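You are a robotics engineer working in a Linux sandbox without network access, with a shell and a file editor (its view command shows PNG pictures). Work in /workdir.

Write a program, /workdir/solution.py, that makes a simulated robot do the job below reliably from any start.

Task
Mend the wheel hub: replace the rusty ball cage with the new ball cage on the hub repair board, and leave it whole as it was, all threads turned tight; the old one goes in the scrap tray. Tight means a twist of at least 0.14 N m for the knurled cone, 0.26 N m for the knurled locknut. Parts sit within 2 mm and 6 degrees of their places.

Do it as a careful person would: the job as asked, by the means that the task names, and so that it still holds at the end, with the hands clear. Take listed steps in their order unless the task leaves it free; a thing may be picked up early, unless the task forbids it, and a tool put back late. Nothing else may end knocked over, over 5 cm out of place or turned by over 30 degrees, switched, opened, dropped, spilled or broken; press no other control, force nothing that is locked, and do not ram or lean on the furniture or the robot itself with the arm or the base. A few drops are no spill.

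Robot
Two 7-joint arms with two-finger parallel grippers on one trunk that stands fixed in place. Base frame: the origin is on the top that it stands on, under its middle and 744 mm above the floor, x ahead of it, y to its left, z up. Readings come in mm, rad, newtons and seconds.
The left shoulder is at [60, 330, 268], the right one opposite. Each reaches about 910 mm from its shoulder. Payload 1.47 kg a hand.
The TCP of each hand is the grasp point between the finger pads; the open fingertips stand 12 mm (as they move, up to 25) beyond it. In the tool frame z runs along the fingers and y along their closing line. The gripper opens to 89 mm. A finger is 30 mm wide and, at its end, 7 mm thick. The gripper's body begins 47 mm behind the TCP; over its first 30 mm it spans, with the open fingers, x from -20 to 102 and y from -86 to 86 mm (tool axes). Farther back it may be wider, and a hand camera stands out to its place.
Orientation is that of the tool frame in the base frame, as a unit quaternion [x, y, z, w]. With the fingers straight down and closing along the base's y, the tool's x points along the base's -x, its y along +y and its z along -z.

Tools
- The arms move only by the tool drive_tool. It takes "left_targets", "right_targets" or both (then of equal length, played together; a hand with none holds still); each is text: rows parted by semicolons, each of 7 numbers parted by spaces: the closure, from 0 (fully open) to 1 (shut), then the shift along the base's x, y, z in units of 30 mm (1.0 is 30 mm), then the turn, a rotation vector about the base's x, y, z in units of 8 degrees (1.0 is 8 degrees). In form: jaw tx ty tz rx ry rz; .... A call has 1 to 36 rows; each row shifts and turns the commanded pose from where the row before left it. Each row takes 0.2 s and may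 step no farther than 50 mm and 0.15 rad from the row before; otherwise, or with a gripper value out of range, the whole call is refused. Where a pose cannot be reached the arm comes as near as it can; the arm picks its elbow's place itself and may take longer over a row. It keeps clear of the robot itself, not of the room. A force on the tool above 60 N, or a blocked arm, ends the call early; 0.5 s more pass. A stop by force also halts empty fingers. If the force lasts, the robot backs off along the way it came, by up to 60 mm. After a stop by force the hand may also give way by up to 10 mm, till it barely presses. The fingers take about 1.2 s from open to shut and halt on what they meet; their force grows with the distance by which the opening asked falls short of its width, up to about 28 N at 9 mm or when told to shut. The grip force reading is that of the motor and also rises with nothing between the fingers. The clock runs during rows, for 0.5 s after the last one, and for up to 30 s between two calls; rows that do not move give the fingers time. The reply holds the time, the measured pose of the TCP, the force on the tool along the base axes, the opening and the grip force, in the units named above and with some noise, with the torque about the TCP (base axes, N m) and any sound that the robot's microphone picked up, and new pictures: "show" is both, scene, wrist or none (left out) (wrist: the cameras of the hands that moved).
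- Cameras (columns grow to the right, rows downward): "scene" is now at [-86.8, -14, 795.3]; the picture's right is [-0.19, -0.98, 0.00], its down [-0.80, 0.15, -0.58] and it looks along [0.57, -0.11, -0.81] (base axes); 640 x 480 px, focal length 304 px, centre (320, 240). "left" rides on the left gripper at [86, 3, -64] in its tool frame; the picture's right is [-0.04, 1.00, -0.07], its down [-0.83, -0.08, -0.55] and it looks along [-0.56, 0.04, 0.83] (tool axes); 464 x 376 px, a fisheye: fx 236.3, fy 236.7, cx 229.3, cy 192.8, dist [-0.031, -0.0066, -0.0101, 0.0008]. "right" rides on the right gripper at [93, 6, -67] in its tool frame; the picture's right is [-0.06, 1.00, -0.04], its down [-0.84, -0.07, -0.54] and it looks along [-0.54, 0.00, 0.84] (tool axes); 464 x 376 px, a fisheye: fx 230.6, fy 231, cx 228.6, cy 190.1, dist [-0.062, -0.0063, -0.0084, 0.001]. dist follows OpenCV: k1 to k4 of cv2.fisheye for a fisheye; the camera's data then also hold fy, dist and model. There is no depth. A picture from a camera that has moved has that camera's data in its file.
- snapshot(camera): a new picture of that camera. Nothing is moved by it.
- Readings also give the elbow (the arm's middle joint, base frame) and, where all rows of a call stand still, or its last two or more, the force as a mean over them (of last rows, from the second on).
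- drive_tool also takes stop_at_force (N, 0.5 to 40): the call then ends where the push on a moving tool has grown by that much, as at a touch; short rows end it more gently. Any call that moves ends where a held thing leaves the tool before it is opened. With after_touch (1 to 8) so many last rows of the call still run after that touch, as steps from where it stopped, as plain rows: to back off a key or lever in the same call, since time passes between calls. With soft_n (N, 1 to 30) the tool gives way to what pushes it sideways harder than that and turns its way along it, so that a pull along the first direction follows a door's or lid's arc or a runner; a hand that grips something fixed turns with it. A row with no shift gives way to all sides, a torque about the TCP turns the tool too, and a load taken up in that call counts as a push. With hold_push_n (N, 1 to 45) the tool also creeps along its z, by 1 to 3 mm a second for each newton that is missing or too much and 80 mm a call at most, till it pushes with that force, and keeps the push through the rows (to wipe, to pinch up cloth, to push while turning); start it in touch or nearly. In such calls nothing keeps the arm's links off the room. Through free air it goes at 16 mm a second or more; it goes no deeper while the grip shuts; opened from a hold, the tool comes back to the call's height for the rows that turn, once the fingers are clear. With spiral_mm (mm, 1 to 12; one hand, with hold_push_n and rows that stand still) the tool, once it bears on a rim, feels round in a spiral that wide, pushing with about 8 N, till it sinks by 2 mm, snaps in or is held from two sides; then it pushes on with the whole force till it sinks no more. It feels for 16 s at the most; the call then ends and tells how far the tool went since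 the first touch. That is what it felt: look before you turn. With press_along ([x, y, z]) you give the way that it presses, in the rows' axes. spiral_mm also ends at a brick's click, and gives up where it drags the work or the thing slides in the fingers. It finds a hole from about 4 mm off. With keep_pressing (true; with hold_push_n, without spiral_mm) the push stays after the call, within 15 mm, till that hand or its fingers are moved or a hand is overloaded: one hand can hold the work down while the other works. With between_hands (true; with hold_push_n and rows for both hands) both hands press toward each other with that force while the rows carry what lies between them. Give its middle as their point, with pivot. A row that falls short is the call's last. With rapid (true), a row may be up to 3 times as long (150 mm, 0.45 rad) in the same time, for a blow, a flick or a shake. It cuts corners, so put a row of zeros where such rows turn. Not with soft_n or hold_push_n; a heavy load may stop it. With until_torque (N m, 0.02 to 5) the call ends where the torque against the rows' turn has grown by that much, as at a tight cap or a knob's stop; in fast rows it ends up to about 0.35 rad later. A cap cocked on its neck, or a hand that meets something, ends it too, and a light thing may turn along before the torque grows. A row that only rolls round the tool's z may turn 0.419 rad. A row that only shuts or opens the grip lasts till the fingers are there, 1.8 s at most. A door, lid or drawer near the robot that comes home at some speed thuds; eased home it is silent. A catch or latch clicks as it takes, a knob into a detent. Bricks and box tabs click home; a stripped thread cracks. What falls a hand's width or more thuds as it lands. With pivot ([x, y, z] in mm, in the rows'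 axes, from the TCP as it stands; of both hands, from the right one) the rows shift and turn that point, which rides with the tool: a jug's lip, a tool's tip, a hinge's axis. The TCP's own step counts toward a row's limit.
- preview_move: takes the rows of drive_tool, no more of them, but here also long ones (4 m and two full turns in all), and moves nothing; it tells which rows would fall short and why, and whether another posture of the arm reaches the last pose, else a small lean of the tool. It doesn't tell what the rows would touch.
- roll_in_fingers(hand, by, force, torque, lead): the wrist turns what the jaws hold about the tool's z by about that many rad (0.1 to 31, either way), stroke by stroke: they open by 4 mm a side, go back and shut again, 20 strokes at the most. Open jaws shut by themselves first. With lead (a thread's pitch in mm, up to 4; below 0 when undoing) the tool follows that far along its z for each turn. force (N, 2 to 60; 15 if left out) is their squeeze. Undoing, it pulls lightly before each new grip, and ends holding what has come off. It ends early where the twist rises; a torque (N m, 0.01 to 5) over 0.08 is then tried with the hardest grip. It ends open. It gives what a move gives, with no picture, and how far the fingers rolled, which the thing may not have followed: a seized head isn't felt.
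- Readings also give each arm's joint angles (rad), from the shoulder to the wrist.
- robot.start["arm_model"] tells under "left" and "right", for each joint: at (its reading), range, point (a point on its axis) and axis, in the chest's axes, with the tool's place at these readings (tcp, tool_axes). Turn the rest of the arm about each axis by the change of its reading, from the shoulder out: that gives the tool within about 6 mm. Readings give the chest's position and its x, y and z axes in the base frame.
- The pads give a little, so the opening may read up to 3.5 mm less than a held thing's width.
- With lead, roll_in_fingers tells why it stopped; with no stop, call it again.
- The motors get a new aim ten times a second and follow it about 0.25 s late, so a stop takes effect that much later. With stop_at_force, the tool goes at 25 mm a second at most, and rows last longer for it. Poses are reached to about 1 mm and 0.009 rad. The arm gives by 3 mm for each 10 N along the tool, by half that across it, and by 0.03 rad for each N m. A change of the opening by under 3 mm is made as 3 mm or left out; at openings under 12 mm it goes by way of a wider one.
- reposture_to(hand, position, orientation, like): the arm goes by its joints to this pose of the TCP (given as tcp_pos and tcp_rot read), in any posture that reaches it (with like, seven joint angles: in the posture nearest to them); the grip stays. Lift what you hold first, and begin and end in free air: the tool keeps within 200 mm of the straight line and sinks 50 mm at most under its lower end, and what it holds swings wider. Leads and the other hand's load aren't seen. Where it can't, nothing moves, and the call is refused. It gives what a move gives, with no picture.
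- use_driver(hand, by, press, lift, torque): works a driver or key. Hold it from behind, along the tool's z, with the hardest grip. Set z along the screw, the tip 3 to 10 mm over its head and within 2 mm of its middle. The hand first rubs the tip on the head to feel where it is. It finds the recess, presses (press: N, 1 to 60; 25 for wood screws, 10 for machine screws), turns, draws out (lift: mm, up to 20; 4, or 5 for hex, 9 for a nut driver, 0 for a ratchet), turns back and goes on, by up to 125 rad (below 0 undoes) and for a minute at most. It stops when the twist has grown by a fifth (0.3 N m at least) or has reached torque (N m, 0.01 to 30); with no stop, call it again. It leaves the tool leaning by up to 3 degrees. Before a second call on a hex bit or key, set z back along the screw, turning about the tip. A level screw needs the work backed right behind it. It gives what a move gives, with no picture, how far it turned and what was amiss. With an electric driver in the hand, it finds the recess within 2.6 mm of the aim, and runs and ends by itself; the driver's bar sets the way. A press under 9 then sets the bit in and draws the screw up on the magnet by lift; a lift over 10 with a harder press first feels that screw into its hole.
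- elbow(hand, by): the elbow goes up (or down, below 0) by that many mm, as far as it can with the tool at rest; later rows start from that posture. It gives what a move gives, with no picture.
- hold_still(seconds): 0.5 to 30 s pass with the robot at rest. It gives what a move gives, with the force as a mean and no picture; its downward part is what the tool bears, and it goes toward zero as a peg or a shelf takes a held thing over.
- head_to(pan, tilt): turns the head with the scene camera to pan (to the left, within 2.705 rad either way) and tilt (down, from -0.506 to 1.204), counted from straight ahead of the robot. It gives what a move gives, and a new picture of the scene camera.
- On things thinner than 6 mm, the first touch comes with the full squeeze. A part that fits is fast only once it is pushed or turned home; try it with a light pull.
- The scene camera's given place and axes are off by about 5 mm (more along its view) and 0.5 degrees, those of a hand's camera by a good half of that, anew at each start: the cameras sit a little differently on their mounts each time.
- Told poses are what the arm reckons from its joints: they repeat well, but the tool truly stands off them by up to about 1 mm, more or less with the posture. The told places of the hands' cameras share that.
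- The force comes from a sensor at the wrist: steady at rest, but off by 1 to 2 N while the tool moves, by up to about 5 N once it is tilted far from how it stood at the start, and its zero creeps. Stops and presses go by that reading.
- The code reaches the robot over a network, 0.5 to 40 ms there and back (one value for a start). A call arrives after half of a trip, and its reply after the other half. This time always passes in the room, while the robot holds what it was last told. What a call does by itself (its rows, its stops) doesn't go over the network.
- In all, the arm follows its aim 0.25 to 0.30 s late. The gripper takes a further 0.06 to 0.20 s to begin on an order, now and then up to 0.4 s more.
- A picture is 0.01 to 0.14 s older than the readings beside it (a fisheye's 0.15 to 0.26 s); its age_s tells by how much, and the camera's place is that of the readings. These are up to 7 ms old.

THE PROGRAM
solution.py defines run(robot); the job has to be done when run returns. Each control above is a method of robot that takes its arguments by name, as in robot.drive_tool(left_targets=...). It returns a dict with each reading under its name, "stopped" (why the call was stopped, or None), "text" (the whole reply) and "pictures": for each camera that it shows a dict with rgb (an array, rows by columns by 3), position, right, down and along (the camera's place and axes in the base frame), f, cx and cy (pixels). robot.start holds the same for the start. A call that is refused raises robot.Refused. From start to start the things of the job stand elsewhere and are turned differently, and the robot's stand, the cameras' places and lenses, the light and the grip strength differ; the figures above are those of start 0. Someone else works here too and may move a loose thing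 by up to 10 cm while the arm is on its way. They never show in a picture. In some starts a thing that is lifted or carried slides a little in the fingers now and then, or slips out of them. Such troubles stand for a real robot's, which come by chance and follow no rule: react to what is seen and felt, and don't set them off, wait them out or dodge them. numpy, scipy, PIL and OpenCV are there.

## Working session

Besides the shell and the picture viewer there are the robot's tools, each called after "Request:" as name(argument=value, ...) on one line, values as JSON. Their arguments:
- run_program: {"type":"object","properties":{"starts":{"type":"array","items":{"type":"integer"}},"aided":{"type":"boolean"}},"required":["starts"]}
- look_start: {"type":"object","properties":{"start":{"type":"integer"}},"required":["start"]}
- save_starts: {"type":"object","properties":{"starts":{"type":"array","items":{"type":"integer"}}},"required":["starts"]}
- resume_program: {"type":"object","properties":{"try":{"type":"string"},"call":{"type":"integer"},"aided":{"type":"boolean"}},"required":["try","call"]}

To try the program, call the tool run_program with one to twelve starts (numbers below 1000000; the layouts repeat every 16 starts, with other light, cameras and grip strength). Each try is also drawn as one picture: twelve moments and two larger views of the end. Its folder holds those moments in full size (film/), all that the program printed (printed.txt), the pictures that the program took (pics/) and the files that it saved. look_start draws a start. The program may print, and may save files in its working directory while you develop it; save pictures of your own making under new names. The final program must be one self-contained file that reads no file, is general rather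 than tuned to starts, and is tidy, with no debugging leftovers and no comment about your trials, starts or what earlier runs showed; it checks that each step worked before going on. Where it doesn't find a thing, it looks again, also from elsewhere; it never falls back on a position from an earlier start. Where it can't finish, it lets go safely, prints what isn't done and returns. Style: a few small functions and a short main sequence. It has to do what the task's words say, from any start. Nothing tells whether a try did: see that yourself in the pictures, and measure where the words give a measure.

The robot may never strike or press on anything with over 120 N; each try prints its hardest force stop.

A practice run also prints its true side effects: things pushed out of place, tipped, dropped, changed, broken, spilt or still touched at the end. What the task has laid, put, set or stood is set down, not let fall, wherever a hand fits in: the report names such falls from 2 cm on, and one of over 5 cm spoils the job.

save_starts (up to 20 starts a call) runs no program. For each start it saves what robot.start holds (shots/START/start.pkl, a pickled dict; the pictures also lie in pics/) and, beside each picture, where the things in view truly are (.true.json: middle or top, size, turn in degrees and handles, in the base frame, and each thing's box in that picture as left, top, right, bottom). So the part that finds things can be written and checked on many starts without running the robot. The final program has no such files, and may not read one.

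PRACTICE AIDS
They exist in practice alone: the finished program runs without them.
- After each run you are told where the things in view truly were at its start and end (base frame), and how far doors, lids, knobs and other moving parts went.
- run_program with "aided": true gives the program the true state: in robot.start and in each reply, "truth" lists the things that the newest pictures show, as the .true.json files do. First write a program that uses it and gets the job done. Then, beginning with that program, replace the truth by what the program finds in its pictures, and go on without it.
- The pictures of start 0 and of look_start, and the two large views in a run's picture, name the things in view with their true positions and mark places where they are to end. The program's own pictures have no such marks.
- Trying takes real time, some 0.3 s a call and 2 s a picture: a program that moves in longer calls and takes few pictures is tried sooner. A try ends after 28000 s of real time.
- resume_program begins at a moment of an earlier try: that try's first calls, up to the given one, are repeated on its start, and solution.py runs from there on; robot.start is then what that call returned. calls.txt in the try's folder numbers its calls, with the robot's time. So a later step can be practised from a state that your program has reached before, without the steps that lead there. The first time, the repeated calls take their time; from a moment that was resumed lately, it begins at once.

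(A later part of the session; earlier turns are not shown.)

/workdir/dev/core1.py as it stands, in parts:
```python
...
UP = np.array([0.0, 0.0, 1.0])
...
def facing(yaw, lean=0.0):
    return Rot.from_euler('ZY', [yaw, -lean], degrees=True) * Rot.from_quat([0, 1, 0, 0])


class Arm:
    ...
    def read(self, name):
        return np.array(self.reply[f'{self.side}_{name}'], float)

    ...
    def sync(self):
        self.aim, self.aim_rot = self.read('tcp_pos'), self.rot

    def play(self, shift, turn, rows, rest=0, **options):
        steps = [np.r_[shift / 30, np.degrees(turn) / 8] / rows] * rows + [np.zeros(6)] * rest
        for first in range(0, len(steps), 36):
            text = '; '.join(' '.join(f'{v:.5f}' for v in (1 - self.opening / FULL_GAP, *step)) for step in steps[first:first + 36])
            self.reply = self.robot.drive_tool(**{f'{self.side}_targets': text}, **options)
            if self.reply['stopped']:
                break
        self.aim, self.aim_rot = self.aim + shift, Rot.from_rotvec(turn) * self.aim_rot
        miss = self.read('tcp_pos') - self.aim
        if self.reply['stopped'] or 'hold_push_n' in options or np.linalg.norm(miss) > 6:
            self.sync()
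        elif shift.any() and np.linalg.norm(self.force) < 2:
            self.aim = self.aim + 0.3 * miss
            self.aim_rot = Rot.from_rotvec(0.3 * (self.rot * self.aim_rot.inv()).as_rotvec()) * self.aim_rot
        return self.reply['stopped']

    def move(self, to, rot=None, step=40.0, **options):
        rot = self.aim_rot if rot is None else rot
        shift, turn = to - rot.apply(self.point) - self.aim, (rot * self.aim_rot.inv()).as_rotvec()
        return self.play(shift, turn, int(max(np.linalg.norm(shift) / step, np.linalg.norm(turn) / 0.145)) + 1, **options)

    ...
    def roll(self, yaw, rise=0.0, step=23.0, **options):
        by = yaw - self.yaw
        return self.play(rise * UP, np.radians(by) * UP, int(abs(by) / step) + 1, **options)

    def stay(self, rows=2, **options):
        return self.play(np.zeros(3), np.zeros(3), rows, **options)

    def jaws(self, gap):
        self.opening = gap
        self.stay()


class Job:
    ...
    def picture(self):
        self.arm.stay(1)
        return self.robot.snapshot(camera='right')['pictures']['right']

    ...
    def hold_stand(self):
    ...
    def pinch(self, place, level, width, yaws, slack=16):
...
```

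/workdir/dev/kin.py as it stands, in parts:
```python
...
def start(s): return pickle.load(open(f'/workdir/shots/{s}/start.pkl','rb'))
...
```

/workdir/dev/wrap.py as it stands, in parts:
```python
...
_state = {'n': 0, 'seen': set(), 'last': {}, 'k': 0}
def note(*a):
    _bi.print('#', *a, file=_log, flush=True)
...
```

```bash
cd /workdir; grep -hE "^# (AXLE.*leftF|LEFT|\[)" runs/009_start13/log.txt runs/009_start3/log.txt | cut -c1-150; cat > dev/exp.py <<'E'

def run(robot):
    job = Job(robot); arm = job.arm
    job.axle = np.array([350.7, -248.8, 0]); top = 174.5 - 24.7 - 0.6
    def trial(depth, step, limits, way=1, lean=0):
        for lim in limits:
            arm.jaws(31)
            arm.move(job.axle + (top - depth) * UP, facing(150), step=8)
            arm.jaws(0)
            s = arm.roll(150 + way * max(4 * step, 16), step=step, until_torque=lim)
            job.picture()
            y = [t['yaw'] for t in _state['truth'] if 'knurled' in t['name']]
            note('TRIAL', depth, step, way, lim, bool(s), arm.gap, y)
            if not s: break
    trial(8, 2, (0.2, 0.25, 0.3, 0.35, 0.4, 0.5))
    trial(8, 23, (0.25, 0.3, 0.35, 0.4, 0.5))
    trial(14, 2, (0.25, 0.3, 0.35, 0.4, 0.5))
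    trial(14, 23, (0.3, 0.35, 0.4, 0.5))
    trial(22, 2, (0.25, 0.3, 0.35, 0.4, 0.5))
    trial(22, 23, (0.3, 0.35, 0.4, 0.5))
E
cat dev/core1.py dev/exp.py dev/wrap.py > solution.py
```

```text
# LEFT [-45.28  30.83 190.11] [ 1.14 -0.06  0.14  2.27 -0.91  0.56 -0.15] [ 68.  296.1 564. ]
# LEFT [ 0.56 -1.22  1.92] [ 1.18  0.47 -0.02  2.08 -1.63  0.37  0.56] [130.1 164.  505. ]
# AXLE [ 360.72 -218.75    0.  ] [ 0.15 -0.46  0.2   2.63  0.1   0.96  0.27] leftF [-0.9, 2.1, 19.4] [308.9, -196.7, 51.7]
# AXLE [ 360.79 -218.36    0.  ] [ 0.14 -0.46  0.2   2.63  0.11  0.96  0.27] leftF [-1.3, 1.1, 20.4] [309.0, -196.8, 51.5]
# [ 1.28 -0.65 -1.76  2.62  0.81  1.27 -2.47] [  56.1 -520.9  496.1]
# [ 2.61 -0.27 -2.13  1.9  -0.26  1.11  0.58] [ 171.8 -345.1  544. ]
# AXLE [ 361.22 -218.71    0.  ] [ 2.58  0.67 -2.29  2.6   0.56  1.1  -0.11] leftF [-0.6, 0.2, 19.7] [309.3, -197.2, 51.5]
# AXLE [ 360.87 -219.42    0.  ] [ 2.38  0.84 -2.15  2.58  0.73  1.22 -0.27] leftF [-0.4, -0.3, 19.5] [309.3, -197.4, 51.6]
# AXLE [ 361.18 -219.09    0.  ] [ 2.63  0.65 -2.33  2.61  0.52  1.07 -0.08] leftF [-0.4, -0.2, 0.3] [309.0, -197.1, 51.7]
# LEFT [-45.47  30.13 190.58] [ 1.22 -0.12  0.12  2.32 -0.9   0.57 -0.14] [ 59.9 310.9 565.1]
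# LEFT [ 0.75 -0.68  0.96] [ 1.2   0.43  0.01  2.14 -1.67  0.4   0.61] [119.9 170.9 513. ]
# AXLE [ 331.39 -211.3     0.  ] [ 0.19 -0.57  0.21  2.69  0.13  1.01  0.29] leftF [-0.3, 4.1, 20.3] [278.7, -189.1, 52.6]
# AXLE [ 331.31 -211.56    0.  ] [ 0.19 -0.57  0.22  2.69  0.14  1.01  0.29] leftF [0.3, 3.8, 19.9] [278.7, -189.3, 52.6]
# [ 1.07 -0.86 -1.64  2.75  0.64  1.14 -2.32] [  -2.  -551.9  456.9]
# [ 2.64 -0.28 -2.14  1.87 -0.26  1.13  0.6 ] [ 176.1 -343.   542.1]
# AXLE [ 331.74 -211.56    0.  ] [ 2.65  0.81 -2.33  2.66  0.61  1.19 -0.11] leftF [0.5, 3.3, 19.8] [278.8, -189.4, 52.6]
# AXLE [ 330.55 -212.45    0.  ] [ 2.51  0.94 -2.23  2.64  0.73  1.29 -0.22] leftF [0.7, 3.1, 20.4] [278.9, -189.3, 52.4]
# AXLE [ 331.2  -212.17    0.  ] [ 2.52  0.93 -2.23  2.64  0.72  1.27 -0.22] leftF [0.6, 3.6, 20.5] [278.8, -189.4, 52.4]
```

Request:
resume_program(try="009_start2", call=52, aided=true)

```text
start 2: the program ran to its end; ended at 112 s after 36 calls; force stops 0; side effects: overhaul axle is still touched; overhaul cone is still touched; picture: runs/010_start2/film.png
truly, at the start (base frame, mm): ball cage middle [539.0, -265.0, 26.0], turned -11.0 degrees; hub shell middle [350.0, -249.0, 90.0], turned 15.0 degrees; ball cage middle [350.0, -249.0, 122.0], turned 15.0 degrees; axle spacer middle [350.0, -249.0, 138.0], turned 15.0 degrees; knurled cone middle [350.0, -249.0, 127.0], turned -162.0 degrees; knurled locknut middle [350.0, -249.0, 145.0], turned 15.0 degrees; overhaul scrap top [562.0, -347.0, 16.0], turned 166.0 degrees; wheel hub leaflet middle [287.0, 103.0, 127.0], turned -15.0 degrees; scrap tray middle [562.0, -347.0, 25.0], turned 166.0 degrees; axle stand middle [350.0, -249.0, 83.0], turned 15.0 degrees; hub repair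 board middle [395.0, -218.0, 24.0], turned 0.0 degrees
truly, at the end (base frame, mm): ball cage middle [539.0, -265.0, 26.0], turned -11.0 degrees; hub shell middle [351.0, -249.0, 90.0], turned 16.0 degrees; ball cage middle [351.0, -249.0, 122.0], turned 16.0 degrees; axle spacer middle [351.0, -249.0, 138.0], turned 16.0 degrees; knurled cone middle [351.0, -249.0, 127.0], turned -161.0 degrees; knurled locknut middle [351.0, -249.0, 145.0], turned 16.0 degrees; overhaul scrap top [562.0, -347.0, 16.0], turned 166.0 degrees; axle stand middle [351.0, -249.0, 83.0], turned 16.0 degrees; hub repair board middle [395.0, -218.0, 24.0], turned 0.0 degrees; scrap tray middle [562.0, -347.0, 25.0], turned 166.0 degrees; wheel hub leaflet middle [287.0, 103.0, 127.0], turned -15.0 degrees
```

```bash
cd /workdir; grep -E "TRIAL|until_t" runs/010_start2/log.txt | cut -c1-130
```

```text
4 74s trial>roll 349.8,-248.6,165.6 R165.7,-0.2,0.1 F-1.5,-3.4,0.4 T-0.15 g22/27.7 until_torque=0.2 
# TRIAL 8 2 1 0.2 False 22.4 [-162.0, 16.0]
10 80s trial>roll 351,-248.6,165.9 R-117.9,-0.2,0.1 F0.2,-0.4,0.2 T-0.13 g22.4/27.7 until_torque=0.25 
# TRIAL 8 23 1 0.25 False 22.4 [-162.0, 16.0]
16 89s trial>roll 350.3,-248.7,160.1 R165.9,-0.2,0.1 F-1.4,-4.6,0.8 T-0.13 g22/27.8 until_torque=0.25 
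# TRIAL 14 2 1 0.25 False 22.0 [-161.0, 16.0]
22 95s trial>roll 351.1,-248.7,160 R-118,-0.1,0.1 F0.1,-0.7,0 T-0.13 g22.4/27.9 until_torque=0.3 
# TRIAL 14 23 1 0.3 False 22.4 [-161.0, 16.0]
28 104s trial>roll 350.5,-248.8,151.8 R165.6,0.1,0.2 F-0.2,-1,-0.1 T-0.1 g22.8/27.9 until_torque=0.25 
# TRIAL 22 2 1 0.25 False 22.8 [-161.0, 16.0]
34 111s trial>roll 350.9,-249.2,151.9 R-118.2,-0.1,0.2 F-0.5,-0.7,0.3 T-0.12 g23.2/27.7 until_torque=0.3 
# TRIAL 22 23 1 0.3 False 23.2 [-161.0, 16.0]
```

```bash
cd /workdir; cat > dev/exp.py <<'E'

def run(robot):
    job = Job(robot); arm = job.arm
    job.axle = np.array([350.7, -248.8, 0]); top = 174.5 - 24.7 - 0.6
    def yaws():
        job.picture(); note('YAWS', [t['yaw'] for t in _state['truth'] if 'knurled' in t['name'] or 'stand' in t['name']])
    def take(depth=8):
        arm.jaws(31); arm.move(job.axle + (top - depth) * UP, facing(180), step=8); arm.jaws(0)
    note('tighten small steps'); take()
    for i in range(12): arm.play(np.zeros(3), -np.radians(1.5) * UP, 1)
    yaws()
    note('pull'); take(13)
    for i in range(6): arm.play(1.6 * UP, np.zeros(3), 1)
    note('side'); take()
    for i in range(4): arm.play(np.array([0, 1.5, 0]), np.zeros(3), 1)
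    for i in range(3): arm.play(np.zeros(3), -np.radians(3) * UP, 1)
    arm.play(np.array([0, -6., 0]), np.zeros(3), 3)
    note('top push'); arm.jaws(31); arm.move(job.axle + (top + 2) * UP, facing(180), step=8); arm.jaws(15)
    arm.stay(8, hold_push_n=40, keep_pressing=True)
    for i in range(3): arm.play(np.zeros(3), -np.radians(8) * UP, 2, hold_push_n=40, keep_pressing=True)
    arm.move(job.axle + (top + 3) * UP, facing(180), step=4)
    yaws()
    note('roll'); arm.jaws(31); arm.move(job.axle + (top - 8) * UP, facing(180), step=8)
    arm.reply = robot.roll_in_fingers(hand='right', by=-1.5, force=60, torque=0.6, lead=-0.93); arm.sync()
    note(arm.reply['text'][-600:].replace('\n', ' | '))
    yaws()
E
cat dev/core1.py dev/exp.py dev/wrap.py > solution.py
```

```text
(no output)
```

Request:
resume_program(try="009_start2", call=52, aided=true)

```text
start 2: the program ran to its end; ended at 125 s after 52 calls; force stops 0; side effects: overhaul axle is still touched; picture: runs/011_start2/film.png
truly, at the start (base frame, mm): ball cage middle [539.0, -265.0, 26.0], turned -11.0 degrees; hub shell middle [350.0, -249.0, 90.0], turned 15.0 degrees; ball cage middle [350.0, -249.0, 122.0], turned 15.0 degrees; axle spacer middle [350.0, -249.0, 138.0], turned 15.0 degrees; knurled cone middle [350.0, -249.0, 127.0], turned -162.0 degrees; knurled locknut middle [350.0, -249.0, 145.0], turned 15.0 degrees; overhaul scrap top [562.0, -347.0, 16.0], turned 166.0 degrees; wheel hub leaflet middle [287.0, 103.0, 127.0], turned -15.0 degrees; scrap tray middle [562.0, -347.0, 25.0], turned 166.0 degrees; axle stand middle [350.0, -249.0, 83.0], turned 15.0 degrees; hub repair board middle [395.0, -218.0, 24.0], turned 0.0 degrees
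truly, at the end (base frame, mm): ball cage middle [539.0, -265.0, 26.0], turned -11.0 degrees; hub shell middle [351.0, -250.0, 90.0], turned 15.0 degrees; ball cage middle [351.0, -249.0, 122.0], turned 24.0 degrees; axle spacer middle [351.0, -249.0, 138.0], turned 16.0 degrees; knurled cone middle [351.0, -249.0, 127.0], turned -161.0 degrees; knurled locknut middle [351.0, -249.0, 145.0], turned 16.0 degrees; overhaul scrap top [562.0, -347.0, 16.0], turned 166.0 degrees; axle stand middle [351.0, -249.0, 83.0], turned 15.0 degrees; hub repair board middle [395.0, -218.0, 24.0], turned 0.0 degrees; scrap tray middle [562.0, -347.0, 25.0], turned 166.0 degrees; wheel hub leaflet middle [287.0, 103.0, 127.0], turned -15.0 degrees
```

```bash
cd /workdir; grep -vE "TRUE|PIC" runs/011_start2/log.txt | sed 's/keep_pressing=True//' | cut -c1-700
```

```text
# tighten small steps
1 67s take>jaws 350,-249.1,165.4 R90.2,0,-0.2 F-0.1,-0.3,-0.1 T0 g30/0  
2 70s take>move 350.9,-248.6,165.4 R-179.8,-0.2,-0.2 F0.1,-0.2,0 T0 g30/0.1  
3 71s take>jaws 350.8,-249,165.7 R-179.9,0,-0.1 F0,-2,-0.2 T0 g22.4/27.7  
4 72s  351,-249,165.7 R179,0,0 F0.1,-1.6,2 T0.16 g22.4/27.7  
5 73s  351.1,-249,165.7 R177.5,0.1,0.1 F-0.1,-1.5,2.9 T0.15 g22.4/28.1  
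6 73s  350.9,-249,165.7 R176.1,0.1,0.1 F0.2,-0.7,0.2 T0.15 g22.4/28.4  
7 74s  350.8,-249,165.6 R174.3,0.1,0.1 F0.3,-0.3,0 T0.15 g22.4/28.2  
8 75s  350.8,-249,165.6 R172.9,0.1,0.1 F0,-0.9,-0.1 T0.1 g22.4/28.6  
9 76s  350.8,-249,165.6 R171.4,0.1,0.1 F-0.3,-0.4,0 T0.13 g22.4/28  
10 76s  350.7,-249,165.6 R169.6,0.1,0.1 F-0.1,-0.7,-0.3 T0.11 g22.4/27.9  
11 77s  350.7,-249,165.6 R168.3,0.2,0.1 F0,-0.9,-0.3 T0.11 g22.4/28.3  
12 78s  350.7,-249,165.6 R166.9,0.2,0.1 F0.2,-0.7,-0.2 T0.09 g22.4/27.7  
13 79s  350.6,-249,165.6 R165.3,0.2,0.1 F-0.2,-0.8,0.1 T0.1 g22/27.3  
14 79s  350.7,-249,165.6 R164.1,-0.3,0 F0,-0.6,0 T0.14 g22/28.1  
15 80s  350.6,-249,165.6 R162.5,-0.3,0.1 F-0.1,-0.3,-0.2 T0.18 g22/27.7  
# YAWS [-162.0, 16.0, 15.0]
# pull
18 82s take>jaws 350.6,-249,165.7 R162.1,-0.3,0.1 F-0.2,-0.3,-0.1 T0 g31.2/0.2  
19 83s take>move 351,-248.6,160.3 R-179.9,-0.2,-0 F-0.2,-0.3,0 T0.01 g31.2/0.1  
20 85s take>jaws 350.9,-249,160.3 R-179.9,-0.2,-0 F-0.3,-2.3,0 T0 g22/26.9  
21 85s  350.9,-249,160.3 R-179.9,-0.2,-0 F2.1,-0.6,-5.1 T0.02 g22/27.8  
22 86s  350.9,-249,160.3 R-179.9,-0.2,-0 F3.4,0,-8.2 T0.03 g22/28.1  
23 87s  350.5,-249.1,160.5 R-179.9,-0.3,-0 F4.6,0.2,-11.8 T0 g22/27.7  
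24 88s  350.1,-249,160.9 R-179.9,-0.5,0.1 F3.9,-0.6,-12.5 T0.02 g22/27.3  
25 88s  350.2,-249.2,162 R-179.9,-0.5,0.1 F3,-0.7,-12.9 T0.02 g22/28  
26 89s  349.6,-249.5,163.7 R-179.9,-0.5,0.1 F2.9,-0.4,-14.1 T0 g22/27.9  
# side
27 91s take>jaws 349.9,-249.5,163.7 R-179.9,-0.5,0.1 F-0.1,-0.4,0 T0 g30.8/0.1  
28 92s take>move 351.6,-248.7,172.1 R-179.9,0.3,-0.1 F-0.3,-0.2,0.3 T0 g30.8/0.1  
29 94s take>jaws 352.9,-249.4,174.9 R-179.8,0.5,0 F0.2,-3.9,4.7 T0.05 g8.8/28.1  
30 95s  352.9,-249.2,174.9 R-179.9,0.5,0.2 F-0.2,-6.3,5.5 T0.04 g8.8/28.5  
31 95s  352.4,-247.5,175.2 R-179.9,0.5,0.2 F-1.3,-8.3,6 T0.04 g8.8/28  
32 96s  352.2,-246.8,175 R179.9,0.5,0.5 F-1.6,-9.5,6.7 T0.09 g8.8/27.8  
33 97s  352.1,-246,175.3 R179.9,0.5,0.6 F-4.2,-12.2,10.3 T0.07 g8.8/27.7  
34 98s  352.3,-245.5,175.4 R177,0.2,0.6 F-3.4,-11.8,9.3 T0.06 g8.8/27.9  
35 98s  352.6,-245.8,175.4 R173.8,0.5,0.7 F-2,-10.5,8.4 T0.05 g8.8/27.8  
36 99s  352.7,-245.3,175.6 R170.9,0.5,0.5 F-2.1,-11.4,9.1 T0.06 g8.8/27.2  
37 100s  353.6,-249.4,174.7 R170.9,0.6,-0 F1.2,-4.4,4.3 T0.01 g8.8/28.1  
# top push
38 102s jaws 353.6,-249.4,174.7 R170.9,0.6,-0 F0.1,-0.5,-0.1 T0.01 g31.2/0  
39 103s move 350.5,-248.2,175.9 R179.7,0.2,-0.2 F-0.2,-0.8,-0.1 T0 g31.2/0.2  
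40 104s jaws 351.3,-248.8,175.9 R179.7,0.2,-0.2 F0,-0.6,-0.1 T0.01 g15.2/0  
41 107s  356.2,-247.6,174.4 R179.4,0.5,0.3 F-10.6,-4.1,40.5 T-0.01 g15.6/0.1 hold_push_n=40  
42 108s  358.2,-248.1,174.5 R171.6,0.7,0.2 F-6.2,-5.1,40.4 T0 g13.2/0.1 hold_push_n=40  
43 110s  359.5,-249.2,174.6 R163.8,1,0.2 F-2.1,-7.8,38.8 T0.1 g13.2/2.1 hold_push_n=40  
44 111s  360.4,-250.6,174.6 R155.9,1.1,0.2 F0.2,-11.4,39.8 T0.18 g14/4.7 hold_push_n=40  
45 113s move 351.3,-247.1,174.7 R179.5,1.1,0.3 F6.1,-8,32.4 T0.08 g12.4/4.8  
# YAWS [-161.0, 16.0, 15.0]
# roll
48 116s jaws 351.5,-247.9,174.8 R179.9,0.7,0.2 F-0.2,-0.6,-0.1 T0.01 g30.8/0.1  
49 117s move 342.3,-247.2,148.5 R179.8,-0.6,0 F-2.4,-2.3,10.3 T-0.04 g31.2/1.6  
50 124s  roll_in_fingers 349.7,-256.1,150.2 R-94.5,0.1,-0.5 F0,-0.5,-0.2 T0 g35.2/0.1 by=-1.5 force=60 torque=0.6 lead=-0.93 fingers rolled: -1.501 | strokes: 2
# 34, 0.188, 1.997, -1.695, 0.424, 0.492] | left_elbow: [153.2, 160.0, 493.8] | right_tcp_pos: [349.7, -256.1, 150.2] | right_tcp_rot: [0.734, 0.679, -0.002, -0.004] | right_contact_force: [0.0, -0.5, -0.2] | right_mean force: [0.45, -0.94, -0.33] | right_torque: [0.09, 0.01, 0.0] | right_finger_gap: 35.2 | right_grip_force: 0.1 | right_joint angles: [0.412, -0.494, -0.168, 2.733, -0.094, 0.906, -1.169] | right_elbow: [-22.1, -375.0, 551.0] | chest position: [0.1, 0.1, 268.0] | chest axes: [[1.0, 0.0, 0.0002], [0.0, 1.0, -0.0001], [-0.0002, 0.0001, 1.0]] | head pan, tilt: [-0.532, 0.972] | fingers rolled: -1.501 | strokes: 2
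# YAWS [-161.0, 16.0, 15.0]
```

```bash
cd /workdir; python - <<'E'
s=open('/workdir/dev/core1.py').read()
a=s.index("        miss = self.read('tcp_pos') - self.aim"); b=s.index("        return self.reply['stopped']\n\n    def move")
s=s[:a]+'''        miss = self.read('tcp_pos') - self.aim - self.force * [0.2, 0.2, 0.3] * (np.linalg.norm(self.force) > 3)
        if self.reply['stopped']:
            self.sync()
        elif 'hold_push_n' in options:
            self.aim = self.aim + miss
        elif shift.any() and np.linalg.norm(self.force) < 3:
            self.aim = self.aim + (0.3 if np.linalg.norm(miss) < 1.8 else 0.9) * miss
            self.aim_rot = Rot.from_rotvec(0.3 * (self.rot * self.aim_rot.inv()).as_rotvec()) * self.aim_rot
'''+s[b:]
open('/workdir/dev/core1.py','w').write(s)
E
cat > dev/exp.py <<'E'

def run(robot):
    job = Job(robot); arm = job.arm; left = job.left
    T = {t['name']: t for t in robot.start['truth']}
    st = T['axle stand']; job.axle = np.array([*st['centre'][:2], 0.]); job.floor, job.top = st['foot_top_z']; k = job.k = st['size'][2] / 152
    top = job.floor + 146.6 * k + 0.5
    left.move(left.at * [1, 1, 0] + 380 * UP); left.move(np.array([360, 100, 390.0]))
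    arm.reply = robot.reposture_to(hand='right', position=[400, -330, 340], orientation=list(facing(180).as_quat()), like=[0, -0.5, 0, 2.1, 0, 1.5, 0]); arm.sync()
    job.hold_stand()
    arm.opening = 36
    arm.move(job.axle + (top + 15) * UP, facing(180))
    job.axle = job.pinch(job.axle, top - 10, 24.1 * k, (90, 180), 10)
    def yaws():
        job.picture(); return [t['yaw'] for t in _state['truth'] if 'knurled' in t['name'] or 'stand' in t['name']]
    def take(depth=10):
        arm.jaws(34); arm.move(job.axle + (top - depth) * UP, facing(180), step=8); arm.jaws(0)
    def twist(way, n):
        out = []
        for i in range(n): arm.play(np.zeros(3), way * np.radians(1.5) * UP, 1); out.append(abs(round(arm.read('torque')[2] * 100)))
        return out
    note('RES yaw', yaws())
    note('RES loosen', twist(1, 14), yaws())
    note('RES tighten', twist(-1, 30), yaws())
    take(13); out = []
    for i in range(7): arm.play(1.6 * UP, np.zeros(3), 1); out.append((round(float(-arm.force[2])), round(float(arm.at[2] - top + 13), 1)))
    note('RES pull', out, arm.read('grip_force'))
    arm.jaws(34)
E
cat dev/core1.py dev/exp.py dev/wrap.py > solution.py
```

```text
(no output)
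```

Request:
run_program(starts=[3,13,18,0,1,4,6,7], aided=true)

```text
start 3: the program ran to its end; ended at 81 s after 83 calls; force stops 0; side effects: overhaul axle is still touched; picture: runs/012_start3/film.png
truly, at the start (base frame, mm): hub shell middle [331.0, -211.0, 95.0], turned 15.0 degrees; ball cage middle [558.0, -239.0, 25.0], turned 0.0 degrees; axle spacer middle [331.0, -211.0, 146.0], turned 15.0 degrees; knurled cone middle [331.0, -211.0, 135.0], turned 110.0 degrees; knurled locknut middle [331.0, -211.0, 154.0], turned 15.0 degrees; rusty ball cage middle [331.0, -211.0, 129.0], turned 15.0 degrees; overhaul scrap top [533.0, -123.0, 15.0], turned -159.0 degrees; wheel hub leaflet middle [354.0, 101.0, 137.0], turned 7.0 degrees; scrap tray middle [533.0, -123.0, 25.0], turned -159.0 degrees; hub repair board middle [416.0, -193.0, 23.0], turned 0.0 degrees; axle stand middle [331.0, -211.0, 87.0], turned 15.0 degrees
truly, at the end (base frame, mm): hub shell middle [330.0, -213.0, 95.0], turned 14.0 degrees; ball cage middle [558.0, -239.0, 25.0], turned 0.0 degrees; axle spacer middle [330.0, -213.0, 146.0], turned -10.0 degrees; knurled cone middle [330.0, -213.0, 135.0], turned 85.0 degrees; knurled locknut middle [330.0, -213.0, 154.0], turned -9.0 degrees; rusty ball cage middle [330.0, -213.0, 129.0], turned 14.0 degrees; overhaul scrap top [533.0, -123.0, 15.0], turned -159.0 degrees; axle stand middle [330.0, -213.0, 87.0], turned 14.0 degrees; hub repair board middle [416.0, -193.0, 23.0], turned 0.0 degrees; scrap tray middle [533.0, -123.0, 25.0], turned -159.0 degrees; wheel hub leaflet middle [354.0, 101.0, 137.0], turned 7.0 degrees

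start 13: the program ran to its end; ended at 87 s after 83 calls; force stops 0; side effects: overhaul axle is still touched; picture: runs/012_start13/film.png
truly, at the start (base frame, mm): hub shell middle [360.0, -217.0, 91.0], turned -16.0 degrees; ball cage middle [560.0, -250.0, 24.0], turned 19.0 degrees; axle spacer middle [360.0, -217.0, 141.0], turned -16.0 degrees; knurled cone middle [360.0, -217.0, 130.0], turned -16.0 degrees; knurled locknut middle [360.0, -217.0, 148.0], turned -16.0 degrees; rusty ball cage middle [360.0, -217.0, 125.0], turned -16.0 degrees; overhaul scrap top [531.0, -136.0, 14.0], turned -94.0 degrees; wheel hub leaflet middle [391.0, 151.0, 125.0], turned -9.0 degrees; scrap tray middle [531.0, -136.0, 24.0], turned -94.0 degrees; axle stand middle [360.0, -217.0, 84.0], turned -16.0 degrees; hub repair board middle [416.0, -203.0, 23.0], turned 0.0 degrees
truly, at the end (base frame, mm): hub shell middle [361.0, -219.0, 91.0], turned -17.0 degrees; ball cage middle [560.0, -250.0, 24.0], turned 19.0 degrees; axle spacer middle [361.0, -219.0, 141.0], turned -17.0 degrees; knurled cone middle [361.0, -219.0, 130.0], turned -17.0 degrees; knurled locknut middle [361.0, -219.0, 148.0], turned -38.0 degrees; rusty ball cage middle [361.0, -219.0, 125.0], turned -17.0 degrees; overhaul scrap top [532.0, -136.0, 14.0], turned -94.0 degrees; axle stand middle [361.0, -219.0, 84.0], turned -17.0 degrees; hub repair board middle [416.0, -204.0, 23.0], turned 0.0 degrees; scrap tray middle [532.0, -136.0, 24.0], turned -94.0 degrees; wheel hub leaflet middle [391.0, 151.0, 125.0], turned -9.0 degrees

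start 18: the program ran to its end; ended at 85 s after 83 calls; force stops 0; side effects: overhaul axle is still touched; picture: runs/012_start18/film.png
truly, at the start (base frame, mm): ball cage middle [539.0, -265.0, 26.0], turned -11.0 degrees; hub shell middle [350.0, -249.0, 90.0], turned 15.0 degrees; ball cage middle [350.0, -249.0, 122.0], turned 15.0 degrees; knurled cone middle [350.0, -249.0, 127.0], turned -162.0 degrees; knurled locknut middle [350.0, -249.0, 145.0], turned 15.0 degrees; overhaul scrap top [562.0, -347.0, 16.0], turned 166.0 degrees; wheel hub leaflet middle [287.0, 103.0, 127.0], turned -15.0 degrees; axle stand middle [350.0, -249.0, 83.0], turned 15.0 degrees; hub repair board middle [395.0, -218.0, 24.0], turned 0.0 degrees; scrap tray middle [562.0, -347.0, 25.0], turned 166.0 degrees
truly, at the end (base frame, mm): ball cage middle [539.0, -265.0, 26.0], turned -11.0 degrees; hub shell middle [350.0, -251.0, 90.0], turned 14.0 degrees; ball cage middle [350.0, -251.0, 122.0], turned 14.0 degrees; axle spacer middle [350.0, -251.0, 138.0], turned -11.0 degrees; knurled cone middle [350.0, -251.0, 127.0], turned 172.0 degrees; knurled locknut middle [350.0, -251.0, 145.0], turned -9.0 degrees; overhaul scrap top [562.0, -347.0, 16.0], turned 166.0 degrees; axle stand middle [350.0, -251.0, 83.0], turned 14.0 degrees; hub repair board middle [395.0, -218.0, 24.0], turned 0.0 degrees; scrap tray middle [562.0, -347.0, 25.0], turned 166.0 degrees; wheel hub leaflet middle [287.0, 103.0, 127.0], turned -15.0 degrees

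start 0: the program ran to its end; ended at 84 s after 83 calls; force stops 0; side effects: overhaul axle is still touched; picture: runs/012_start0/film.png
truly, at the start (base frame, mm): ball cage middle [547.0, -259.0, 23.0], turned 1.0 degrees; hub shell middle [346.0, -234.0, 98.0], turned -12.0 degrees; ball cage middle [346.0, -234.0, 136.0], turned -12.0 degrees; axle spacer middle [346.0, -234.0, 153.0], turned -12.0 degrees; knurled cone middle [346.0, -234.0, 141.0], turned -12.0 degrees; knurled locknut middle [346.0, -234.0, 163.0], turned 59.0 degrees; overhaul scrap top [547.0, -112.0, 13.0], turned -173.0 degrees; wheel hub leaflet middle [321.0, 121.0, 129.0], turned -10.0 degrees; axle stand middle [346.0, -234.0, 90.0], turned -12.0 degrees; hub repair board middle [401.0, -216.0, 21.0], turned 1.0 degrees; scrap tray middle [547.0, -112.0, 22.0], turned -173.0 degrees
truly, at the end (base frame, mm): ball cage middle [547.0, -259.0, 23.0], turned 1.0 degrees; hub shell middle [346.0, -235.0, 98.0], turned -12.0 degrees; ball cage middle [346.0, -235.0, 136.0], turned -12.0 degrees; axle spacer middle [346.0, -235.0, 153.0], turned -12.0 degrees; knurled cone middle [346.0, -235.0, 141.0], turned -12.0 degrees; knurled locknut middle [346.0, -235.0, 163.0], turned 34.0 degrees; overhaul scrap top [547.0, -113.0, 13.0], turned -173.0 degrees; axle stand middle [346.0, -235.0, 90.0], turned -12.0 degrees; hub repair board middle [401.0, -217.0, 21.0], turned 1.0 degrees; scrap tray middle [547.0, -113.0, 22.0], turned -173.0 degrees; wheel hub leaflet middle [321.0, 121.0, 129.0], turned -10.0 degrees

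start 1: the program ran to its end; ended at 83 s after 83 calls; force stops 0; side effects: overhaul axle is still touched; picture: runs/012_start1/film.png
truly, at the start (base frame, mm): ball cage middle [508.0, -258.0, 22.0], turned 173.0 degrees; hub shell middle [320.0, -238.0, 86.0], turned -13.0 degrees; ball cage middle [320.0, -238.0, 119.0], turned -13.0 degrees; knurled cone middle [320.0, -238.0, 124.0], turned -13.0 degrees; knurled locknut middle [320.0, -238.0, 142.0], turned -13.0 degrees; overhaul scrap top [495.0, -128.0, 12.0], turned -177.0 degrees; wheel hub leaflet middle [319.0, 87.0, 126.0], turned 4.0 degrees; scrap tray middle [495.0, -128.0, 22.0], turned -177.0 degrees; axle stand middle [320.0, -238.0, 80.0], turned -13.0 degrees; hub repair board middle [369.0, -217.0, 20.0], turned 1.0 degrees
truly, at the end (base frame, mm): ball cage middle [508.0, -259.0, 22.0], turned 173.0 degrees; hub shell middle [321.0, -239.0, 86.0], turned -14.0 degrees; ball cage middle [321.0, -239.0, 119.0], turned -14.0 degrees; axle spacer middle [321.0, -239.0, 134.0], turned -14.0 degrees; knurled cone middle [321.0, -239.0, 124.0], turned -14.0 degrees; knurled locknut middle [321.0, -239.0, 142.0], turned -20.0 degrees; overhaul scrap top [495.0, -129.0, 12.0], turned -177.0 degrees; axle stand middle [321.0, -239.0, 80.0], turned -14.0 degrees; hub repair board middle [369.0, -218.0, 20.0], turned 1.0 degrees; scrap tray middle [495.0, -129.0, 22.0], turned -177.0 degrees; wheel hub leaflet middle [319.0, 87.0, 126.0], turned 4.0 degrees

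start 4: the program ran to its end; ended at 83 s after 83 calls; force stops 0; side effects: overhaul axle is still touched; picture: runs/012_start4/film.png
truly, at the start (base frame, mm): hub shell middle [350.0, -197.0, 95.0], turned -7.0 degrees; ball cage middle [567.0, -211.0, 25.0], turned 4.0 degrees; axle spacer middle [350.0, -197.0, 147.0], turned -7.0 degrees; knurled cone middle [350.0, -197.0, 136.0], turned 116.0 degrees; knurled locknut middle [350.0, -197.0, 157.0], turned 80.0 degrees; rusty ball cage middle [350.0, -197.0, 130.0], turned -7.0 degrees; overhaul scrap top [496.0, -309.0, 15.0], turned 82.0 degrees; wheel hub leaflet middle [355.0, 154.0, 123.0], turned 3.0 degrees; axle stand middle [350.0, -197.0, 87.0], turned -7.0 degrees; hub repair board middle [419.0, -177.0, 23.0], turned 5.0 degrees; scrap tray middle [496.0, -309.0, 24.0], turned 82.0 degrees
truly, at the end (base frame, mm): hub shell middle [350.0, -199.0, 95.0], turned -8.0 degrees; ball cage middle [567.0, -211.0, 25.0], turned 4.0 degrees; axle spacer middle [350.0, -199.0, 147.0], turned -8.0 degrees; knurled cone middle [350.0, -199.0, 136.0], turned 115.0 degrees; knurled locknut middle [350.0, -199.0, 157.0], turned 56.0 degrees; rusty ball cage middle [350.0, -199.0, 130.0], turned -8.0 degrees; overhaul scrap top [496.0, -309.0, 15.0], turned 82.0 degrees; axle stand middle [350.0, -199.0, 87.0], turned -8.0 degrees; hub repair board middle [419.0, -177.0, 23.0], turned 5.0 degrees; scrap tray middle [496.0, -309.0, 24.0], turned 82.0 degrees; wheel hub leaflet middle [355.0, 154.0, 123.0], turned 3.0 degrees

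start 6: the program ran to its end; ended at 84 s after 83 calls; force stops 0; side effects: overhaul axle is still touched; picture: runs/012_start6/film.png
truly, at the start (base frame, mm): hub shell middle [324.0, -206.0, 86.0], turned 16.0 degrees; ball cage middle [525.0, -240.0, 19.0], turned -4.0 degrees; knurled cone middle [324.0, -206.0, 125.0], turned 16.0 degrees; knurled locknut middle [324.0, -206.0, 145.0], turned 164.0 degrees; rusty ball cage middle [324.0, -206.0, 120.0], turned 16.0 degrees; overhaul scrap top [508.0, -118.0, 10.0], turned -180.0 degrees; wheel hub leaflet middle [403.0, 144.0, 117.0], turned 1.0 degrees; scrap tray middle [508.0, -118.0, 21.0], turned -180.0 degrees; axle stand middle [324.0, -206.0, 79.0], turned 16.0 degrees; hub repair board middle [389.0, -200.0, 17.0], turned 1.0 degrees
truly, at the end (base frame, mm): hub shell middle [324.0, -206.0, 86.0], turned 16.0 degrees; ball cage middle [525.0, -240.0, 19.0], turned -4.0 degrees; axle spacer middle [324.0, -206.0, 136.0], turned 16.0 degrees; knurled cone middle [324.0, -206.0, 125.0], turned 16.0 degrees; knurled locknut middle [324.0, -206.0, 145.0], turned 147.0 degrees; rusty ball cage middle [324.0, -206.0, 120.0], turned 16.0 degrees; overhaul scrap top [508.0, -118.0, 10.0], turned -180.0 degrees; axle stand middle [324.0, -206.0, 79.0], turned 16.0 degrees; hub repair board middle [389.0, -200.0, 17.0], turned 1.0 degrees; scrap tray middle [508.0, -118.0, 21.0], turned -180.0 degrees; wheel hub leaflet middle [403.0, 144.0, 117.0], turned 1.0 degrees

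start 7: the program ran to its end; ended at 82 s after 83 calls; force stops 0; side effects: overhaul axle is still touched; picture: runs/012_start7/film.png
truly, at the start (base frame, mm): ball cage middle [564.0, -197.0, 20.0], turned 5.0 degrees; hub shell middle [351.0, -202.0, 94.0], turned -7.0 degrees; ball cage middle [351.0, -202.0, 130.0], turned -7.0 degrees; axle spacer middle [351.0, -202.0, 147.0], turned -7.0 degrees; knurled cone middle [351.0, -202.0, 136.0], turned -7.0 degrees; knurled locknut middle [351.0, -202.0, 157.0], turned 75.0 degrees; overhaul scrap top [550.0, -111.0, 10.0], turned 34.0 degrees; wheel hub leaflet middle [389.0, 134.0, 119.0], turned 19.0 degrees; scrap tray middle [550.0, -111.0, 21.0], turned 34.0 degrees; hub repair board middle [425.0, -165.0, 18.0], turned 5.0 degrees; axle stand middle [351.0, -202.0, 86.0], turned -7.0 degrees
truly, at the end (base frame, mm): ball cage middle [564.0, -198.0, 20.0], turned 5.0 degrees; hub shell middle [351.0, -203.0, 94.0], turned -8.0 degrees; ball cage middle [351.0, -203.0, 130.0], turned -8.0 degrees; axle spacer middle [351.0, -203.0, 147.0], turned -8.0 degrees; knurled cone middle [351.0, -203.0, 136.0], turned -8.0 degrees; knurled locknut middle [351.0, -203.0, 157.0], turned 53.0 degrees; overhaul scrap top [550.0, -111.0, 10.0], turned 34.0 degrees; axle stand middle [351.0, -203.0, 86.0], turned -8.0 degrees; hub repair board middle [425.0, -165.0, 18.0], turned 5.0 degrees; scrap tray middle [550.0, -111.0, 21.0], turned 34.0 degrees; wheel hub leaflet middle [389.0, 134.0, 119.0], turned 19.0 degrees
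```

```bash
cd /workdir; for d in runs/012*; do echo $d; grep -h "RES" $d/log.txt | sed 's/, /,/g; s/# RES//'; done
```

```text
runs/012_start0
 yaw [-12.0,59.0,-12.0]
 loosen [2,2,2,1,1,1,1,2,2,0,2,2,1,0] [-12.0,80.0,-12.0]
 tighten [0,2,2,0,0,1,2,1,2,1,2,3,0,1,2,1,1,1,2,2,1,0,2,2,2,3,2,2,2,1] [-12.0,35.0,-12.0]
 pull [(5,-0.6),(10,-0.5),(12,-0.5),(16,-0.5),(17,-0.3),(19,0.1),(21,0.9)] 28.3
runs/012_start1
 yaw [-13.0,-13.0,-13.0]
 loosen [14,7,10,9,5,6,9,8,4,6,5,6,4,4] [-13.0,6.0,-13.0]
 tighten [5,4,5,5,6,5,5,8,8,8,10,11,10,14,13,14,11,15,16,21,18,16,15,18,11,16,12,8,7,9] [-14.0,-20.0,-13.0]
 pull [(3,0.1),(8,0.1),(12,0.1),(13,0.5),(14,1.6),(16,2.4),(18,2.6)] 27.5
runs/012_start13
 yaw [-16.0,-16.0,-16.0]
 loosen [10,14,14,12,9,11,8,7,6,6,7,4,3,5] [-16.0,5.0,-16.0]
 tighten [3,5,3,7,7,8,9,9,13,10,12,14,13,19,18,21,17,21,23,21,24,27,34,28,35,33,36,37,39,40] [-16.0,-38.0,-16.0]
 pull [(3,0.1),(8,0.1),(12,0.2),(14,0.1),(17,0.7),(19,0.8),(20,1.1)] 28.3
runs/012_start18
 yaw [-162.0,16.0,16.0]
 loosen [35,37,32,36,35,33,35,36,27,35,33,33,36,33] [-144.0,34.0,16.0]
 tighten [34,36,35,34,32,35,33,34,37,37,31,34,37,37,36,33,34,37,34,32,34,36,32,33,36,37,37,37,37,38] [173.0,-8.0,15.0]
 pull [(5,0.1),(7,0.1),(11,0.2),(13,0.3),(15,0.5),(17,0.7),(18,1.1)] 27.6
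runs/012_start3
 yaw [110.0,15.0,15.0]
 loosen [23,23,25,21,17,23,25,20,24,14,25,22,24,24] [129.0,35.0,15.0]
 tighten [23,24,24,19,12,12,25,22,25,22,24,24,24,25,24,24,24,18,24,25,24,23,19,25,21,24,25,24,18,24] [86.0,-8.0,15.0]
 pull [(3,-0.2),(8,-0.2),(12,-0.2),(14,-0.1),(17,0.1),(18,0.5),(19,0.7)] 27.7
runs/012_start4
 yaw [116.0,80.0,-7.0]
 loosen [1,0,1,0,0,1,0,1,1,2,1,1,1,1] [116.0,101.0,-7.0]
 tighten [2,1,2,1,2,2,2,1,1,1,2,1,1,1,2,1,1,1,1,2,1,1,1,2,1,1,1,2,1,0] [116.0,56.0,-7.0]
 pull [(5,-0.5),(7,-0.5),(12,-0.5),(13,-0.1),(16,0.0),(18,0.3),(20,0.8)] 28.2
runs/012_start6
 yaw [16.0,164.0,16.0]
 loosen [1,2,2,2,1,3,2,2,2,2,1,2,1,2] [16.0,-175.0,16.0]
 tighten [0,1,0,1,2,2,1,1,1,1,0,2,1,0,0,0,1,0,0,0,1,2,1,2,2,0,0,1,1,1] [16.0,142.0,16.0]
 pull [(3,-0.2),(8,-0.2),(11,0.0),(11,1.1),(14,2.9),(16,2.9),(21,3.1)] 28.1
runs/012_start7
 yaw [-7.0,74.0,-7.0]
 loosen [2,1,1,1,0,2,1,1,1,2,1,1,1,2] [-7.0,95.0,-7.0]
 tighten [2,1,0,1,1,1,0,1,1,1,1,1,1,1,0,0,0,1,1,0,1,1,0,0,0,2,1,0,1,1] [-7.0,51.0,-7.0]
 pull [(5,0.2),(7,0.2),(11,0.3),(13,0.3),(16,0.8),(17,0.9),(18,1.8)] 28.0
```

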